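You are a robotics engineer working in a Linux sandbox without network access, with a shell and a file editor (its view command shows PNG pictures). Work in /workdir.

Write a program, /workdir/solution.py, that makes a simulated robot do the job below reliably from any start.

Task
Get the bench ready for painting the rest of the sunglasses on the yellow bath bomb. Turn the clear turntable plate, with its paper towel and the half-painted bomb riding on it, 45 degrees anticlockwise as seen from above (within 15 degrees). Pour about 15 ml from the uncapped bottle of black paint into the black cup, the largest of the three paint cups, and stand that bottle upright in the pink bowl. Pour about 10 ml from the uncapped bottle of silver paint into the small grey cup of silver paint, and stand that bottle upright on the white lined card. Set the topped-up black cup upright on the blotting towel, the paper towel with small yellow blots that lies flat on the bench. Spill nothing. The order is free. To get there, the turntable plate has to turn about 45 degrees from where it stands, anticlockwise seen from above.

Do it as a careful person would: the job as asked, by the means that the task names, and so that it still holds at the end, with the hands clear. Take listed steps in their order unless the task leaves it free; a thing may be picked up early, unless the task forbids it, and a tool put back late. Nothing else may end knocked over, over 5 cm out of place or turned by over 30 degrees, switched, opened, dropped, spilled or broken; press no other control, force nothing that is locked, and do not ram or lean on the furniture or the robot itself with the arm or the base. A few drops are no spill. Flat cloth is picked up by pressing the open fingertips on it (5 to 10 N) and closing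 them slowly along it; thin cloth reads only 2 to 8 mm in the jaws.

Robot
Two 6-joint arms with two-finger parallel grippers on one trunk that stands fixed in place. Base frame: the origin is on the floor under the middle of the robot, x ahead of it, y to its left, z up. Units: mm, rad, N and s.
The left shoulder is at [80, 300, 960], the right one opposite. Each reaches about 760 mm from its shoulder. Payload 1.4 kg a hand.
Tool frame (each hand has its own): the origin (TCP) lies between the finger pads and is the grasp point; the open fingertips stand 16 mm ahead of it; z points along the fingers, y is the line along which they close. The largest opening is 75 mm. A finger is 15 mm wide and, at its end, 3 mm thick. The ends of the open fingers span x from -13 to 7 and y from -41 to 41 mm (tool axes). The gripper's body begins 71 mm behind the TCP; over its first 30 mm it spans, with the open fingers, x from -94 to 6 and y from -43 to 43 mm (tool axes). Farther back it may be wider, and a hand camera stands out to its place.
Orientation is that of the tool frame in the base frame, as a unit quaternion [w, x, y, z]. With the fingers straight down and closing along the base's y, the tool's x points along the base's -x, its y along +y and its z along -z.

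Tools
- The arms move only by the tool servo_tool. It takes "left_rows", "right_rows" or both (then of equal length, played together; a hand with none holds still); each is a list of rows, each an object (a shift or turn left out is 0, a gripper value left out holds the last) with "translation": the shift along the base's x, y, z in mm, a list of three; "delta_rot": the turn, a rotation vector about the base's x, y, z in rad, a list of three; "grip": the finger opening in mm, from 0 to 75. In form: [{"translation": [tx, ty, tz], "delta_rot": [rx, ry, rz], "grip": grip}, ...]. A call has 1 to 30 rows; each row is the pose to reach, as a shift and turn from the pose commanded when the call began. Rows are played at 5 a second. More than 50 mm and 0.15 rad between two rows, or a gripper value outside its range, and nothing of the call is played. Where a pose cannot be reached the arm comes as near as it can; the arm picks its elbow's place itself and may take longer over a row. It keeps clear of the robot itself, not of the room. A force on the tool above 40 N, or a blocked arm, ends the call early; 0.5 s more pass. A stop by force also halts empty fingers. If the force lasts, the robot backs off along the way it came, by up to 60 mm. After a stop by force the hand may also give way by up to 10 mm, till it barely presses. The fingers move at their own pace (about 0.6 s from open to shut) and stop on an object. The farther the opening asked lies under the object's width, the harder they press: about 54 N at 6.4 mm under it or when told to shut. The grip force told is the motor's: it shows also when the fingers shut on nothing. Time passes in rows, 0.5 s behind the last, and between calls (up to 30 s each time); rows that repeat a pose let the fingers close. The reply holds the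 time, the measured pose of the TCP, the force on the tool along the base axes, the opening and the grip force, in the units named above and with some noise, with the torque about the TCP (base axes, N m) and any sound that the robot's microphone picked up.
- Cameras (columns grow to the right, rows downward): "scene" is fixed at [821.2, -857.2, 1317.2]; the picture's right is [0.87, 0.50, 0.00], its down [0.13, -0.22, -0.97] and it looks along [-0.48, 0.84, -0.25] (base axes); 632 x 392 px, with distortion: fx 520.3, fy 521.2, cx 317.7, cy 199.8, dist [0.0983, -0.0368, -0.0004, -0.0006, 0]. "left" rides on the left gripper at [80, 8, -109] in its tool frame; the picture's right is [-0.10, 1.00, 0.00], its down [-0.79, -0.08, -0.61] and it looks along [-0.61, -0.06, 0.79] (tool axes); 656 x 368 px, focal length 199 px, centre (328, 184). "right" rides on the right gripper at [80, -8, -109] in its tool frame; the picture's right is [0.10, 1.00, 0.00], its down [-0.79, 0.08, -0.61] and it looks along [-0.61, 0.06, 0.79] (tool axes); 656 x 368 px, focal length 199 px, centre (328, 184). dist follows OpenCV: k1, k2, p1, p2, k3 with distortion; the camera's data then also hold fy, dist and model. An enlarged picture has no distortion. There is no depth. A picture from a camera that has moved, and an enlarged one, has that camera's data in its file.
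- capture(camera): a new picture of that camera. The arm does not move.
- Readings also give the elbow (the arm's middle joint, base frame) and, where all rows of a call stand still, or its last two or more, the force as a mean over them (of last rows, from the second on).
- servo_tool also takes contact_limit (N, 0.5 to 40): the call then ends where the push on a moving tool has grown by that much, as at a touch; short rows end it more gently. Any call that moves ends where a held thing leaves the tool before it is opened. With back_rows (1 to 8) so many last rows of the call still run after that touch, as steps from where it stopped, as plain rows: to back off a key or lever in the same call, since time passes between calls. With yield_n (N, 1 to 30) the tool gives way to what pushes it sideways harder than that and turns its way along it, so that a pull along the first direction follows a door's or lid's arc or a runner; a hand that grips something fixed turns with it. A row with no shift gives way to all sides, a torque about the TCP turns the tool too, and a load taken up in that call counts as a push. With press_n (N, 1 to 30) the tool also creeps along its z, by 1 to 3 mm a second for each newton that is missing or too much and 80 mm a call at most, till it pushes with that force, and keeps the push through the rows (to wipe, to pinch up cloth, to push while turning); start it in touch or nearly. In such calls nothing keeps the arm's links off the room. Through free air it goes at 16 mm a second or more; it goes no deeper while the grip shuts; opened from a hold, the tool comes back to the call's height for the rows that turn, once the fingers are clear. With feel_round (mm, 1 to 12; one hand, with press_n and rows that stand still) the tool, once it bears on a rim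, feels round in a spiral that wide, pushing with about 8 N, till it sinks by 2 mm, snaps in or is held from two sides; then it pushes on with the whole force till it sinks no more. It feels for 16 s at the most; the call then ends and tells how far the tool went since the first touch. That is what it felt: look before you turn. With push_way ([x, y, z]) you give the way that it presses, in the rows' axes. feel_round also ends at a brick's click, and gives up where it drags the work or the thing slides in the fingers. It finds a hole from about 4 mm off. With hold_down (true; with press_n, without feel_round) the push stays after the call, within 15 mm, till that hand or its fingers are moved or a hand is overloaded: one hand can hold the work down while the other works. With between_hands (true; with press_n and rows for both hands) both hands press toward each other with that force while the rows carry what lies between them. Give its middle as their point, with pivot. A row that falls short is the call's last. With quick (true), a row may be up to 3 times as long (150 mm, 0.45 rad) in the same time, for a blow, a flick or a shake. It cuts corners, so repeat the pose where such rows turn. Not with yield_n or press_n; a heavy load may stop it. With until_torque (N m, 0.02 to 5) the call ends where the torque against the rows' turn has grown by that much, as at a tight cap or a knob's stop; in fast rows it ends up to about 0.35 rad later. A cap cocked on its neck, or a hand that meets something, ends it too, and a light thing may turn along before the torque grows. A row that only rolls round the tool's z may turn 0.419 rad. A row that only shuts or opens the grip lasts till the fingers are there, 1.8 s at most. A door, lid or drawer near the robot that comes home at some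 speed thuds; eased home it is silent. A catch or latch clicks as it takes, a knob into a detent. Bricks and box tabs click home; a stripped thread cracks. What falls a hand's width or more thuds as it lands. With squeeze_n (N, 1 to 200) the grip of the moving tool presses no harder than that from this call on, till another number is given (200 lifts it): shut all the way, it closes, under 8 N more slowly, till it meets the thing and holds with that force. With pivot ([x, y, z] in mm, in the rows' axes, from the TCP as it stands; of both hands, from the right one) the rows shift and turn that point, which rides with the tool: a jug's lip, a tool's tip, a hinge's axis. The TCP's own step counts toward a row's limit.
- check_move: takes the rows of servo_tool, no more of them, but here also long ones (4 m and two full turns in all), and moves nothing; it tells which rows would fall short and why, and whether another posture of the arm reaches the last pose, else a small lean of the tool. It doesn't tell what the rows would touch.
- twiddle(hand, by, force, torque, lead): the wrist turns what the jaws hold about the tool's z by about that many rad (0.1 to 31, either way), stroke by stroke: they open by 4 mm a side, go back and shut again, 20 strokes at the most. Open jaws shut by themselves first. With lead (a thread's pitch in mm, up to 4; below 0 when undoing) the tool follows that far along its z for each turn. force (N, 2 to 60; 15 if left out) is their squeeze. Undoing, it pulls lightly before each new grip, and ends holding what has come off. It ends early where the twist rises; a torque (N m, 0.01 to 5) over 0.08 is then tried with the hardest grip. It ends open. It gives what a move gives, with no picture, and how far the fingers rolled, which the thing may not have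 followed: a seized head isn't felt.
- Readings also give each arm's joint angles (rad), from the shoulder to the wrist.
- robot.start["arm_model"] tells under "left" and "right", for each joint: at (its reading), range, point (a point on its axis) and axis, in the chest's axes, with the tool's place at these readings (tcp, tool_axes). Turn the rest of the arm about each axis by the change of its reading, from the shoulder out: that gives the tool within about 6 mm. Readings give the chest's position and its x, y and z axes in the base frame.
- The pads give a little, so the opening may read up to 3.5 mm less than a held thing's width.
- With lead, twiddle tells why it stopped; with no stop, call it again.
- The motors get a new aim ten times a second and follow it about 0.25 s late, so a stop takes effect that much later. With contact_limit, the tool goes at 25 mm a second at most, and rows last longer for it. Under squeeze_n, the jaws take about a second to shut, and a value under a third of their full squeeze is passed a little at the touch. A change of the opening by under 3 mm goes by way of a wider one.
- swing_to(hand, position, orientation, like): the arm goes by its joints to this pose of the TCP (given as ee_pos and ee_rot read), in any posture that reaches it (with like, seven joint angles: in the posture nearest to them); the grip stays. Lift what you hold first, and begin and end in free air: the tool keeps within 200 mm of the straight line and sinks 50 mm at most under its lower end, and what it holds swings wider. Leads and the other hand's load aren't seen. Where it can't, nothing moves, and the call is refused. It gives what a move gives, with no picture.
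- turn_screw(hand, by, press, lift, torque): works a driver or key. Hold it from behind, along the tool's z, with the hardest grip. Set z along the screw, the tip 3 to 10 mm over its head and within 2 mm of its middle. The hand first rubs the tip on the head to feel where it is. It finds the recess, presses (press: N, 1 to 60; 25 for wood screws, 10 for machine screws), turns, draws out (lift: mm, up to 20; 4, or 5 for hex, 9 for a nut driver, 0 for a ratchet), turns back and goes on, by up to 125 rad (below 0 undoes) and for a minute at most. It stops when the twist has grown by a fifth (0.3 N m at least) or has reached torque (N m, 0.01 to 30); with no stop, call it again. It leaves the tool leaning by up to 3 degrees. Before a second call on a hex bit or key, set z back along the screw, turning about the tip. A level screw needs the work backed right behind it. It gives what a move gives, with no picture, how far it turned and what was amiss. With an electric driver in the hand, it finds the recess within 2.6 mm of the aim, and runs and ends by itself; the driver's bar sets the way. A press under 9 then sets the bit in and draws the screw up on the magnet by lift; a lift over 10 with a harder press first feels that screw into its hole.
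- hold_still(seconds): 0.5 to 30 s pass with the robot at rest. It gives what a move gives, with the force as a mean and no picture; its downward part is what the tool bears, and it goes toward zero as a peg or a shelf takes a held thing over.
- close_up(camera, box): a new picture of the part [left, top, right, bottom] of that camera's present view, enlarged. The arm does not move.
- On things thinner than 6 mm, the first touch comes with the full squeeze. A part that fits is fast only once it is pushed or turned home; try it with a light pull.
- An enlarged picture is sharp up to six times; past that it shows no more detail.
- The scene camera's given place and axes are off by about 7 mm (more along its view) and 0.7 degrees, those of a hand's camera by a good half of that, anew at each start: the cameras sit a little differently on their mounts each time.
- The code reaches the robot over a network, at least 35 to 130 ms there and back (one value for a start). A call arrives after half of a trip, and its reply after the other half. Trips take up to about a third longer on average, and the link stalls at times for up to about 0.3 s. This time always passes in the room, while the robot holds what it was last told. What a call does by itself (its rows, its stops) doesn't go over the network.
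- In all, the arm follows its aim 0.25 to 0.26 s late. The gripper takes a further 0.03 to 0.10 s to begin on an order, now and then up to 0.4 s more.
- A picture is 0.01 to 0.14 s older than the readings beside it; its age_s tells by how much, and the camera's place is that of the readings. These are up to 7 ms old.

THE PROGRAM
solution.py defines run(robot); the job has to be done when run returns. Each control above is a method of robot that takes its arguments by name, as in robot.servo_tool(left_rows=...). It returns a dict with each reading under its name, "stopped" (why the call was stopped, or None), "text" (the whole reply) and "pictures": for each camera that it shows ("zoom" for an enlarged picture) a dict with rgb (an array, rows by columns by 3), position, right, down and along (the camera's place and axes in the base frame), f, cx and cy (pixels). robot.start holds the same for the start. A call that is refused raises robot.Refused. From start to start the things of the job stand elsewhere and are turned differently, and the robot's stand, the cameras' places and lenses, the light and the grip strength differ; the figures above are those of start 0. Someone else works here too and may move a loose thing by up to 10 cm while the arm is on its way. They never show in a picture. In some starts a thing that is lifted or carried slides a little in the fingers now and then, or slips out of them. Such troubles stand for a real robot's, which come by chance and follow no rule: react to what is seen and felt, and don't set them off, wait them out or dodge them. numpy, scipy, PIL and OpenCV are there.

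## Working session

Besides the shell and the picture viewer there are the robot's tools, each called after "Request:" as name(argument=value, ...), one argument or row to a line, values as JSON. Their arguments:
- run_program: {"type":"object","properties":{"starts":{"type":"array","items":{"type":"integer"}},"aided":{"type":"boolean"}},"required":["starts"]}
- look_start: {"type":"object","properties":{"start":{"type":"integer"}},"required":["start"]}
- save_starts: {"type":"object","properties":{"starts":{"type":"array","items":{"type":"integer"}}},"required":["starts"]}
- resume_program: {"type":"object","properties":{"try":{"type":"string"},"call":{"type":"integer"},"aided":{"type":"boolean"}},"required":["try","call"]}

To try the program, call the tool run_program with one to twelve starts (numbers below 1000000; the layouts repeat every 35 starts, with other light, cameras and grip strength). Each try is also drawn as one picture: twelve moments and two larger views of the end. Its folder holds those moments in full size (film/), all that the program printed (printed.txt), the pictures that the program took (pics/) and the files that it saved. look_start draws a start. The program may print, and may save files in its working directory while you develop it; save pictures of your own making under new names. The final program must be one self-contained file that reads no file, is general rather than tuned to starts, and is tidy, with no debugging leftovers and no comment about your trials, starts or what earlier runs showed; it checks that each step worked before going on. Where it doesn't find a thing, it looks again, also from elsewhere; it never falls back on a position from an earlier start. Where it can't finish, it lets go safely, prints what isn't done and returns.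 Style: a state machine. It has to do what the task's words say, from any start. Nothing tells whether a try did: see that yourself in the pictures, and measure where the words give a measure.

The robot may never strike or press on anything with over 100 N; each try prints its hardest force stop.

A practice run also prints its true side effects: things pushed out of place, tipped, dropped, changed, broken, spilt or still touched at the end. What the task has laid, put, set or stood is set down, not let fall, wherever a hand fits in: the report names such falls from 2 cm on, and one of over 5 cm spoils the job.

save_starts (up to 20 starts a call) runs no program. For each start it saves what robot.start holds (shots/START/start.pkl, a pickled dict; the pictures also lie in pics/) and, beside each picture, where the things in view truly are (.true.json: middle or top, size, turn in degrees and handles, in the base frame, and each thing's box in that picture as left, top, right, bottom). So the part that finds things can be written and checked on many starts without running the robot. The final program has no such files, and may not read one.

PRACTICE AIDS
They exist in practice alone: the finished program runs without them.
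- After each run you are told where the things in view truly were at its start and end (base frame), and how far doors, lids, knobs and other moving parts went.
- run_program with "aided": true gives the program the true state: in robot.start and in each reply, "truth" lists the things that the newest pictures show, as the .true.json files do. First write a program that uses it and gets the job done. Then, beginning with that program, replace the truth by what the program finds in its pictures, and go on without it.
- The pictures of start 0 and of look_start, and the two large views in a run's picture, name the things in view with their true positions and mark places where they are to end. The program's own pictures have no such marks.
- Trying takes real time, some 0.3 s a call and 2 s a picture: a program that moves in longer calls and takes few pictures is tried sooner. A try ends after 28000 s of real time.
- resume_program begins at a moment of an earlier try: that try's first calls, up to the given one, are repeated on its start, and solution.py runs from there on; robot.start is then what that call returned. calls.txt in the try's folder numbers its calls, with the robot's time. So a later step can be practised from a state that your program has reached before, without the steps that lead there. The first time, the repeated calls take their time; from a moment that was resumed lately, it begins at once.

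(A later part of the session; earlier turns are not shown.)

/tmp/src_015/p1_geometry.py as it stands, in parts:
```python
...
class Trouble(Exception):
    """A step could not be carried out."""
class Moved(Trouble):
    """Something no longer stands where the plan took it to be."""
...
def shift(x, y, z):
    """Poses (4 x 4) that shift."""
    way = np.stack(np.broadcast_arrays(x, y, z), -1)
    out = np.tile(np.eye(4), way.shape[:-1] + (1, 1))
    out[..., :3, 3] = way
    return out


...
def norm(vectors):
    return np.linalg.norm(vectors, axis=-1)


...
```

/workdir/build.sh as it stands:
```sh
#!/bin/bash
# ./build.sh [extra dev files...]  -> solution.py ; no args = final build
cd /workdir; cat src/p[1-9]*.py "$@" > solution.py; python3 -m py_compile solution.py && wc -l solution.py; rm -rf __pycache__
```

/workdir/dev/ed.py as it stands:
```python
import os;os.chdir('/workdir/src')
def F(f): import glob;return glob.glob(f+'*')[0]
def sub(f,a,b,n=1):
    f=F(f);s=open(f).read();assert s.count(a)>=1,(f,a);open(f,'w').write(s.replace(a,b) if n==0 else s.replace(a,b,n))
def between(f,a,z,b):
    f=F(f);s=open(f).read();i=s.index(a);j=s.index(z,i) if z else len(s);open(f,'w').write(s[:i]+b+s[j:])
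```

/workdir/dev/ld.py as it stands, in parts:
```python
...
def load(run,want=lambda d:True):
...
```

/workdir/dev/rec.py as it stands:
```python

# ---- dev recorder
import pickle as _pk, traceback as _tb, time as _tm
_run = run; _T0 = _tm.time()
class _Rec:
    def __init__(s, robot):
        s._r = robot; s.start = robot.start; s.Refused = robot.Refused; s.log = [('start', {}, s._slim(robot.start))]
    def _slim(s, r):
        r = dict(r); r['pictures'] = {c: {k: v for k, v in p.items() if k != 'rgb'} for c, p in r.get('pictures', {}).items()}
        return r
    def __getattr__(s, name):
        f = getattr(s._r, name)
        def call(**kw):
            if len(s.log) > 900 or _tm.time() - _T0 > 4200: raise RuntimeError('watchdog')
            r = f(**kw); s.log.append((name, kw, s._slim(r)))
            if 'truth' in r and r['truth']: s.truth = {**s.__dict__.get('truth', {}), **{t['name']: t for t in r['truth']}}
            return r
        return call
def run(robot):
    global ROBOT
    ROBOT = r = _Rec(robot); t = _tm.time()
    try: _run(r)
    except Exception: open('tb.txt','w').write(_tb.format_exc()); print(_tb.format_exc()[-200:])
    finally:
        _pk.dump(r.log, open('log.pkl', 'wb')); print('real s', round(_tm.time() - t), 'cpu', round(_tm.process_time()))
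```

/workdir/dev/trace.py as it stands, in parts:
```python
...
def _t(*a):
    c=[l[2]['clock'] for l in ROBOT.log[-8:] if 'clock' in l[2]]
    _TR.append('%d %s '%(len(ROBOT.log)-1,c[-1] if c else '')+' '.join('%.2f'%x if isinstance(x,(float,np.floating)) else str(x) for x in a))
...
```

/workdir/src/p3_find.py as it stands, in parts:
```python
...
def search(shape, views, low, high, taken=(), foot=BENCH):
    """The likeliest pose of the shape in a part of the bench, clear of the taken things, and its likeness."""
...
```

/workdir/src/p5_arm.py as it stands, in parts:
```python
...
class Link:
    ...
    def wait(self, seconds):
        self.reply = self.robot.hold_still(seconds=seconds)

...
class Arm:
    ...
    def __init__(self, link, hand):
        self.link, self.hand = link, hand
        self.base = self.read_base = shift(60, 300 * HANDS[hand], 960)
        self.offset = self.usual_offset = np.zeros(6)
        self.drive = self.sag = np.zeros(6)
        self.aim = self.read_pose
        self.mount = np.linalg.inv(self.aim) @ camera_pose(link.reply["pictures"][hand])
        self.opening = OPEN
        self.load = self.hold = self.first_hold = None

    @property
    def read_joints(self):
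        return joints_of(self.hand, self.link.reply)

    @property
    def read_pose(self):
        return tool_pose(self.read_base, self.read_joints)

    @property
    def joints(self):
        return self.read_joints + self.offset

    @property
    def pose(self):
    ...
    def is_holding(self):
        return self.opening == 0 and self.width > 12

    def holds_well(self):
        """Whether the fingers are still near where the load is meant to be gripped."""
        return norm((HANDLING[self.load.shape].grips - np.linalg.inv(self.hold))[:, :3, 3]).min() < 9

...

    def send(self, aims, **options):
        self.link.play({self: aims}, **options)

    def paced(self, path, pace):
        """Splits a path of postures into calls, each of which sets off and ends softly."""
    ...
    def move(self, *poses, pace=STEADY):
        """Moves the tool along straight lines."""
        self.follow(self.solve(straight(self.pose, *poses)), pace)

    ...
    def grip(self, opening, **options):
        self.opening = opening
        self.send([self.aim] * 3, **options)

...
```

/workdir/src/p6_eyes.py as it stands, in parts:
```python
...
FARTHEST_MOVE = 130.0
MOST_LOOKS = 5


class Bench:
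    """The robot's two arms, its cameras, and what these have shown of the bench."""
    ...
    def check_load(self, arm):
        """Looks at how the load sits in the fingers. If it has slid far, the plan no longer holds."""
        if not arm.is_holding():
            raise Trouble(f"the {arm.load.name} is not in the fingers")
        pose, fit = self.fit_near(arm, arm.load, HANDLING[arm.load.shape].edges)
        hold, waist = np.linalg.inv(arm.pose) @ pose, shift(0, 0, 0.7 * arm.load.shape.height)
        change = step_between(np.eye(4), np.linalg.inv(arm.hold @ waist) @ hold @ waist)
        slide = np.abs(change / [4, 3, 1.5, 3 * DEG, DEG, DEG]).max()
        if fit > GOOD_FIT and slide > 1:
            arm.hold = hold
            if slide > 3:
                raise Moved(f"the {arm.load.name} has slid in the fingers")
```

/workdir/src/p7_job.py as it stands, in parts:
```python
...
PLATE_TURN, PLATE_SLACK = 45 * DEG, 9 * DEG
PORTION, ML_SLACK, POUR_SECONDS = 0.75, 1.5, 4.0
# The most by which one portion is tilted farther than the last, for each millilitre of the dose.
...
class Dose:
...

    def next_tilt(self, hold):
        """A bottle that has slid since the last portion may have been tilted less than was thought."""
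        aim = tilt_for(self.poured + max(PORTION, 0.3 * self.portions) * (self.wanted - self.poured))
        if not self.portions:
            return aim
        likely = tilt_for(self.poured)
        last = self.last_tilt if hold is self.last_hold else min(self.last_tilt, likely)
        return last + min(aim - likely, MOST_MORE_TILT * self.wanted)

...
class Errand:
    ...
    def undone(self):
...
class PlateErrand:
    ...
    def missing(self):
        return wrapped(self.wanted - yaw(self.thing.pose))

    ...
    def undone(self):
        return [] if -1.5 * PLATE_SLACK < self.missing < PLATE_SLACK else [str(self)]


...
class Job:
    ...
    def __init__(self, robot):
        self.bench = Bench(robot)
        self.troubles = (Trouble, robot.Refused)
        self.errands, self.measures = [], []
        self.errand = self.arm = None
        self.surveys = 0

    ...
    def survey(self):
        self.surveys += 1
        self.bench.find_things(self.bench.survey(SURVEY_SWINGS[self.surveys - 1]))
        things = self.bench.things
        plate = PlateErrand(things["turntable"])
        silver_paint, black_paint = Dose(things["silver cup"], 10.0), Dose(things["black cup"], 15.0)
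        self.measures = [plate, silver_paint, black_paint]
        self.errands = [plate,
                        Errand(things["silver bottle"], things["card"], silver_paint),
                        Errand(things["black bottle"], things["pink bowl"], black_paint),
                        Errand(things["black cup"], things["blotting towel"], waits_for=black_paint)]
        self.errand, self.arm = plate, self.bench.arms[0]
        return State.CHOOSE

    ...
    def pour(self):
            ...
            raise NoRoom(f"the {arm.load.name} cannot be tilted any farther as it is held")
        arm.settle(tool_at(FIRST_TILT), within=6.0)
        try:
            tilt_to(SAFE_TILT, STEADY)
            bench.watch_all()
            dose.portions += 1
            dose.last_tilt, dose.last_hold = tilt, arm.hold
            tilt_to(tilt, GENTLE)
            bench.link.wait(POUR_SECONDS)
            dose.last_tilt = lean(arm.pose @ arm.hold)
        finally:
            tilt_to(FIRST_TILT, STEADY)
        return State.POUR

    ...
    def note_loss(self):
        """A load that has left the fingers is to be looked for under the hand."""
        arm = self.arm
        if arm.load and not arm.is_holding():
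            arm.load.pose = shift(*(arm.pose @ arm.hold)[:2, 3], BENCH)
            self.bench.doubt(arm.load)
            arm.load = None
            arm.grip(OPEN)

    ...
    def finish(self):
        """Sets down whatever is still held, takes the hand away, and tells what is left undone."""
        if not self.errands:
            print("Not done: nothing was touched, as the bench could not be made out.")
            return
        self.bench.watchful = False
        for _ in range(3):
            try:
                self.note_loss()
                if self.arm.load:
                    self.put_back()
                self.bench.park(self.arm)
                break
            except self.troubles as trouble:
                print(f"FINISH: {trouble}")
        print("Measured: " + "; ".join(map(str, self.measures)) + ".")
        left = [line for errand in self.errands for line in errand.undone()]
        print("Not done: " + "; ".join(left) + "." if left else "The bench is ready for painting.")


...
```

```bash
cd /workdir; cp -r src /tmp/src_017
python3 - <<'EOF'
import glob,re
w={}
for f in glob.glob('/workdir/runs/01[3-7]*/trace.txt'):
    cur=None
    for l in open(f):
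        if '== ' in l: cur='bottle' if 'bottle' in l else 'cup'
        m=re.search(r' held .* w ([\d.]+)$',l)
        if m and 'view' in l: w.setdefault(cur,[]).append(float(m.group(1)))
print({k:(min(v),max(v),len(v)) for k,v in w.items()})
EOF
cat > /tmp/e5.py <<'EOF'
exec(open('/workdir/dev/ed.py').read())
sub('p7','PORTION, ML_SLACK, POUR_SECONDS = 0.75, 1.5, 4.0','PORTION, ML_SLACK = 0.75, 1.5')
sub('p7','bench.link.wait(POUR_SECONDS)','bench.link.wait(dose.seconds)')
sub('p7','''    def next_tilt(self, hold):''','''    @property
    def seconds(self):
        """How long the next portion runs: only briefly where little is missing."""
        return float(np.interp(self.wanted - self.poured, (2.5, 5.5), (0.5, 4.0)))

    def next_tilt(self, hold):''')
sub('p5','''        self.load = self.hold = self.first_hold = None
''','''        self.load = self.hold = self.first_hold = None
        self.came_from = self.aim
''')
sub('p5','''    def send(self, aims, **options):
''','''    def send(self, aims, **options):
        if self.is_holding():
            self.came_from = self.pose
''')
sub('p7','''        """A load that has left the fingers is to be looked for under the hand."""''','''        """A load that has left the fingers is to be looked for a little back along the hand's way."""''')
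sub('p7','''            arm.load.pose = shift(*(arm.pose @ arm.hold)[:2, 3], BENCH)
''','''            back = np.clip((arm.came_from - arm.pose)[:2, 3], -FARTHEST_MOVE / 2, FARTHEST_MOVE / 2)
            arm.load.pose = shift(*(arm.pose @ arm.hold)[:2, 3] + back, BENCH)
''')
sub('p6','''            raise Trouble(f"the {arm.load.name} is not in the fingers")
''','''            raise Trouble(f"the {arm.load.name} is not in the fingers")
        if arm.load.shape is BOTTLE and arm.width < max(NECK_WIDTHS) and arm.holds_well():
            slide = np.interp(arm.width, NECK_WIDTHS, NECK_HEIGHTS) - np.linalg.inv(arm.hold)[2, 3]
            arm.hold = arm.hold @ shift(0, 0, -slide)
            raise Moved(f"the {arm.load.name} hangs by its neck")
''')
sub('p6','MOST_LOOKS = 5\n','''MOST_LOOKS = 5
# What the jaws read on a bottle's neck, ring and shoulder, and how high up the bottle they then are.
NECK_WIDTHS, NECK_HEIGHTS = (19, 25, 32), (102, 93, 83)
''')
EOF
python3 /tmp/e5.py; awk 'length>120{print FILENAME": "FNR": "length}' src/*.py
cat > dev/slip.py <<'EOF'

# ---- dev: tests the reactions. Silver bottle is re-gripped at its ring unknown to the job; black bottle and cup are left standing while the hand goes on
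_done=set();_pick=Job.pick
def _p(j):
    s=_pick(j);a=j.arm;n=a.load.name
    if n not in _done:
        _done.add(n);_t('!! TEST',n);p=a.pose
        a.move(shift(0,0,-15)@p,pace=GENTLE);a.grip(HANDLING[a.load.shape].opening)
        if n=='silver bottle':
            a.move(shift(0,0,-15+93-np.linalg.inv(a.hold)[2,3])@p,pace=GENTLE);a.grip(0.0);a.move(shift(0,0,40)@a.pose)
        else:
            a.move(shift(0,0,75)@p);a.grip(0.0);w=(a.base-p)[:2,3];a.move(shift(*w/norm(w)*150,110)@p)
            raise Trouble('test: the held thing left the tool')
    return s
Job.pick=_p
EOF
./build.sh dev/trace.py dev/slip.py dev/rec.py
```

```text
{'bottle': (35.2, 36.8, 1811), 'cup': (59.5, 61.6, 299)}
1955 solution.py
```

Request:
run_program(
  starts=[15,22,4],
  aided=true,
)

```text
start 15: the program ran to its end; ended at 597 s after 393 calls; force stops 0; side effects: none; picture: runs/019_start15/film.png
truly, at the start (base frame, mm): turntable plate middle [772.0, -29.0, 916.0], turned to 0.0 degrees (shut 0.0, open 360.0); black paint bottle middle [515.0, 253.0, 951.0], turned -65.0 degrees; black paint cup middle [412.0, 17.0, 918.0], turned -17.0 degrees; pink weighing bowl middle [362.0, 219.0, 926.0], turned -54.0 degrees; silver paint bottle middle [478.0, -62.0, 951.0], turned 109.0 degrees; silver paint cup middle [509.0, 68.0, 914.0], turned -12.0 degrees; batch card middle [416.0, -210.0, 901.0], turned 137.0 degrees; blotting paper towel middle [719.0, 149.0, 900.0], its own corners [[605.0, 225.0, 900.0], [605.0, 75.0, 900.0], [833.0, 74.0, 900.0], [833.0, 224.0, 900.0]], 100% lying open; lid middle [500.0, 360.0, 907.0], turned -90.0 degrees; lid middle [500.0, -320.0, 907.0], turned -90.0 degrees; stirring stick middle [670.0, 265.0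, 901.0], turned -12.0 degrees; blue mould plunger middle [640.0, -445.0, 932.0], turned -90.0 degrees; unpainted bath bomb middle [670.0, 485.0, 935.0], turned -145.0 degrees; mint green paintbrush middle [637.0, 55.0, 904.0], turned -12.0 degrees
truly, at the end (base frame, mm): turntable plate middle [772.0, -29.0, 916.0], turned to 44.8 degrees (shut 0.0, open 360.0); black paint bottle middle [362.0, 219.0, 958.0], turned -86.0 degrees; black paint cup middle [665.0, 147.0, 919.0], turned -12.0 degrees; pink weighing bowl middle [362.0, 219.0, 926.0], turned -54.0 degrees; silver paint bottle middle [415.0, -208.0, 954.0], turned 59.0 degrees; silver paint cup middle [509.0, 68.0, 914.0], turned -12.0 degrees; batch card middle [416.0, -210.0, 901.0], turned 137.0 degrees; blotting paper towel middle [719.0, 149.0, 900.0], its own corners [[605.0, 224.0, 900.0], [605.0, 74.0, 900.0], [833.0, 74.0, 900.0], [833.0, 224.0, 900.0]], 100% lying open; lid middle [500.0, 360.0, 907.0], turned -90.0 degrees; lid middle [500.0, -320.0, 907.0], turned -90.0 degrees
truly, parts that move: turntable plate turns from 0 (shut) to 360 (open) degrees: 0 at the start, 0 to 44.8 on the way, 44.8 at the end
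POUR: the silver bottle hangs by its neck
PUT_BACK: the silver bottle has slid in the fingers
dose 9.5 85.2; PICK: test: the held thing left the tool
dose 11.5 86.4; dose 13.7 87.5; PICK: test: the held thing left the tool
Measured: the plate has turned by 45 of 45 degrees; the silver cup has had 9.5 of 10 ml; the black cup has had 13.7 of 15 ml.
The bench is ready for painting.
clock 595.7 pics 156
real s 1303 cpu 96

start 22: the program ran to its end; ended at 628 s after 428 calls; force stops 0; side effects: none; picture: runs/019_start22/film.png
truly, at the start (base frame, mm): turntable plate middle [772.0, -29.0, 916.0], turned to 0.0 degrees (shut 0.0, open 360.0); black paint bottle middle [468.0, 180.0, 951.0], turned -45.0 degrees; black paint cup middle [404.0, 80.0, 918.0], turned 95.0 degrees; pink weighing bowl middle [350.0, 259.0, 926.0], turned -172.0 degrees; silver paint bottle middle [526.0, -100.0, 951.0], turned 120.0 degrees; silver paint cup middle [383.0, -43.0, 914.0], turned -81.0 degrees; batch card middle [380.0, -154.0, 901.0], turned -20.0 degrees; blotting paper towel middle [719.0, 149.0, 900.0], its own corners [[605.0, 225.0, 900.0], [605.0, 75.0, 900.0], [833.0, 74.0, 900.0], [833.0, 224.0, 900.0]], 100% lying open; lid middle [500.0, 360.0, 907.0], turned -90.0 degrees; lid middle [500.0, -320.0, 907.0], turned -90.0 degrees; stirring stick middle [670.0, 265.0, 901.0], turned -12.0 degrees; blue mould plunger middle [640.0, -445.0, 932.0], turned -90.0 degrees; unpainted bath bomb middle [670.0, 485.0, 935.0], turned -145.0 degrees; mint green paintbrush middle [637.0, 55.0, 904.0], turned -12.0 degrees
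truly, at the end (base frame, mm): turntable plate middle [774.0, -30.0, 916.0], turned to 48.6 degrees (shut 0.0, open 360.0); black paint bottle middle [352.0, 256.0, 958.0], turned -25.0 degrees; black paint cup middle [666.0, 151.0, 919.0], turned 85.0 degrees; pink weighing bowl middle [350.0, 259.0, 926.0], turned -172.0 degrees; silver paint bottle middle [382.0, -151.0, 954.0], turned 138.0 degrees; silver paint cup middle [383.0, -43.0, 914.0], turned -81.0 degrees; batch card middle [382.0, -153.0, 901.0], turned -20.0 degrees; blotting paper towel middle [719.0, 149.0, 900.0], its own corners [[605.0, 225.0, 900.0], [605.0, 75.0, 900.0], [833.0, 74.0, 900.0], [833.0, 224.0, 900.0]], 100% lying open; lid middle [500.0, -320.0, 907.0], turned -90.0 degrees; lid middle [500.0, 360.0, 907.0], turned -90.0 degrees; blue mould plunger middle [640.0, -445.0, 932.0], turned -90.0 degrees
truly, parts that move: turntable plate turns from 0 (shut) to 360 (open) degrees: 0 at the start, 0 to 48.6 on the way, 48.6 at the end
POUR: the silver bottle hangs by its neck
PUT_BACK: the silver bottle has slid in the fingers
dose 8.5 85.3; dose 10.0 85.5; PICK: test: the held thing left the tool
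dose 12.2 86.6; dose 13.2 87.7; dose 15.3 88.3; PICK: test: the held thing left the tool
Measured: the plate has turned by 48 of 45 degrees; the silver cup has had 10.0 of 10 ml; the black cup has had 15.3 of 15 ml.
The bench is ready for painting.
clock 627.1 pics 170
real s 1448 cpu 101

start 4: the program ran to its end; ended at 641 s after 437 calls; force stops 0; side effects: none; picture: runs/019_start4/film.png
truly, at the start (base frame, mm): turntable plate middle [772.0, 71.0, 916.0], turned to 0.0 degrees (shut 0.0, open 360.0); black paint bottle middle [531.0, 375.0, 951.0], turned 123.0 degrees; black paint cup middle [540.0, 267.0, 918.0], turned -83.0 degrees; pink weighing bowl middle [358.0, 261.0, 926.0], turned -45.0 degrees; silver paint bottle middle [523.0, -110.0, 951.0], turned 83.0 degrees; silver paint cup middle [493.0, 37.0, 914.0], turned -112.0 degrees; batch card middle [399.0, -137.0, 901.0], turned -17.0 degrees; blotting paper towel middle [719.0, 249.0, 900.0], its own corners [[605.0, 325.0, 900.0], [605.0, 175.0, 900.0], [833.0, 174.0, 900.0], [833.0, 324.0, 900.0]], 100% lying open; lid middle [500.0, 460.0, 907.0], turned -90.0 degrees; lid middle [500.0, -220.0, 907.0], turned -90.0 degrees; mint green paintbrush middle [637.0, 155.0, 904.0], turned -12.0 degrees; stirring stick middle [670.0, 365.0, 901.0], turned -12.0 degrees; blue mould plunger middle [640.0, -345.0, 932.0], turned -90.0 degrees
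truly, at the end (base frame, mm): turntable plate middle [772.0, 71.0, 916.0], turned to 49.7 degrees (shut 0.0, open 360.0); black paint bottle middle [359.0, 260.0, 958.0], turned 168.0 degrees; black paint cup middle [690.0, 249.0, 919.0], turned -97.0 degrees; pink weighing bowl middle [358.0, 261.0, 926.0], turned -45.0 degrees; silver paint bottle middle [400.0, -135.0, 954.0], turned 78.0 degrees; silver paint cup middle [493.0, 37.0, 914.0], turned -112.0 degrees; batch card middle [401.0, -136.0, 901.0], turned -17.0 degrees; blotting paper towel middle [719.0, 249.0, 900.0], its own corners [[605.0, 325.0, 900.0], [605.0, 175.0, 900.0], [833.0, 174.0, 900.0], [833.0, 324.0, 900.0]], 100% lying open; lid middle [500.0, -220.0, 907.0], turned -90.0 degrees; lid middle [500.0, 460.0, 907.0], turned -90.0 degrees; blue mould plunger middle [640.0, -345.0, 932.0], turned -90.0 degrees
truly, parts that move: turntable plate turns from 0 (shut) to 360 (open) degrees: 0 at the start, 0 to 49.7 on the way, 49.7 at the end; kitchen scale tare button slides from 0 (shut) to 2 (open) mm: -0 at the start, -0 to -0 on the way, -0 at the end
POUR: the silver bottle hangs by its neck
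PUT_BACK: the silver bottle has slid in the fingers
dose 8.5 85.2; dose 9.6 85.8; PICK: test: the held thing left the tool
dose 11.1 86.4; dose 12.7 88.0; dose 14.7 88.8; PICK: test: the held thing left the tool
Measured: the plate has turned by 50 of 45 degrees; the silver cup has had 9.6 of 10 ml; the black cup has had 14.7 of 15 ml.
The bench is ready for painting.
clock 640.1 pics 172
real s 1511 cpu 101
```

```bash
cd /workdir; cat > /tmp/e6.py <<'EOF'
exec(open('/workdir/dev/ed.py').read())
sub('p7','self.errands, self.measures = [], []','self.errands, self.doses = [], []')
sub('p7','        self.measures = [plate, silver_paint, black_paint]\n','        self.doses = [silver_paint, black_paint]\n')
sub('p7','map(str, self.measures)','map(str, self.errands[:1] + self.doses)')
sub('p7','''        left = [line for errand in self.errands for line in errand.undone()]
''','''        left = [line for errand in self.errands for line in errand.undone()]
        left += [f"{dose}, which is too much" for dose in self.doses if dose.poured > dose.wanted + 2 * ML_SLACK]
''')
EOF
python3 /tmp/e6.py; awk 'length>120{print FILENAME": "FNR": "length}' src/*.py; ./build.sh; grep -n -E "open\(|pickle|truth|ROBOT|_t\(" solution.py; cp solution.py /tmp/final_020.py; md5sum solution.py
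```

```text
1862 solution.py
662a6b829c2b75d7356c83462ea26820  solution.py
```

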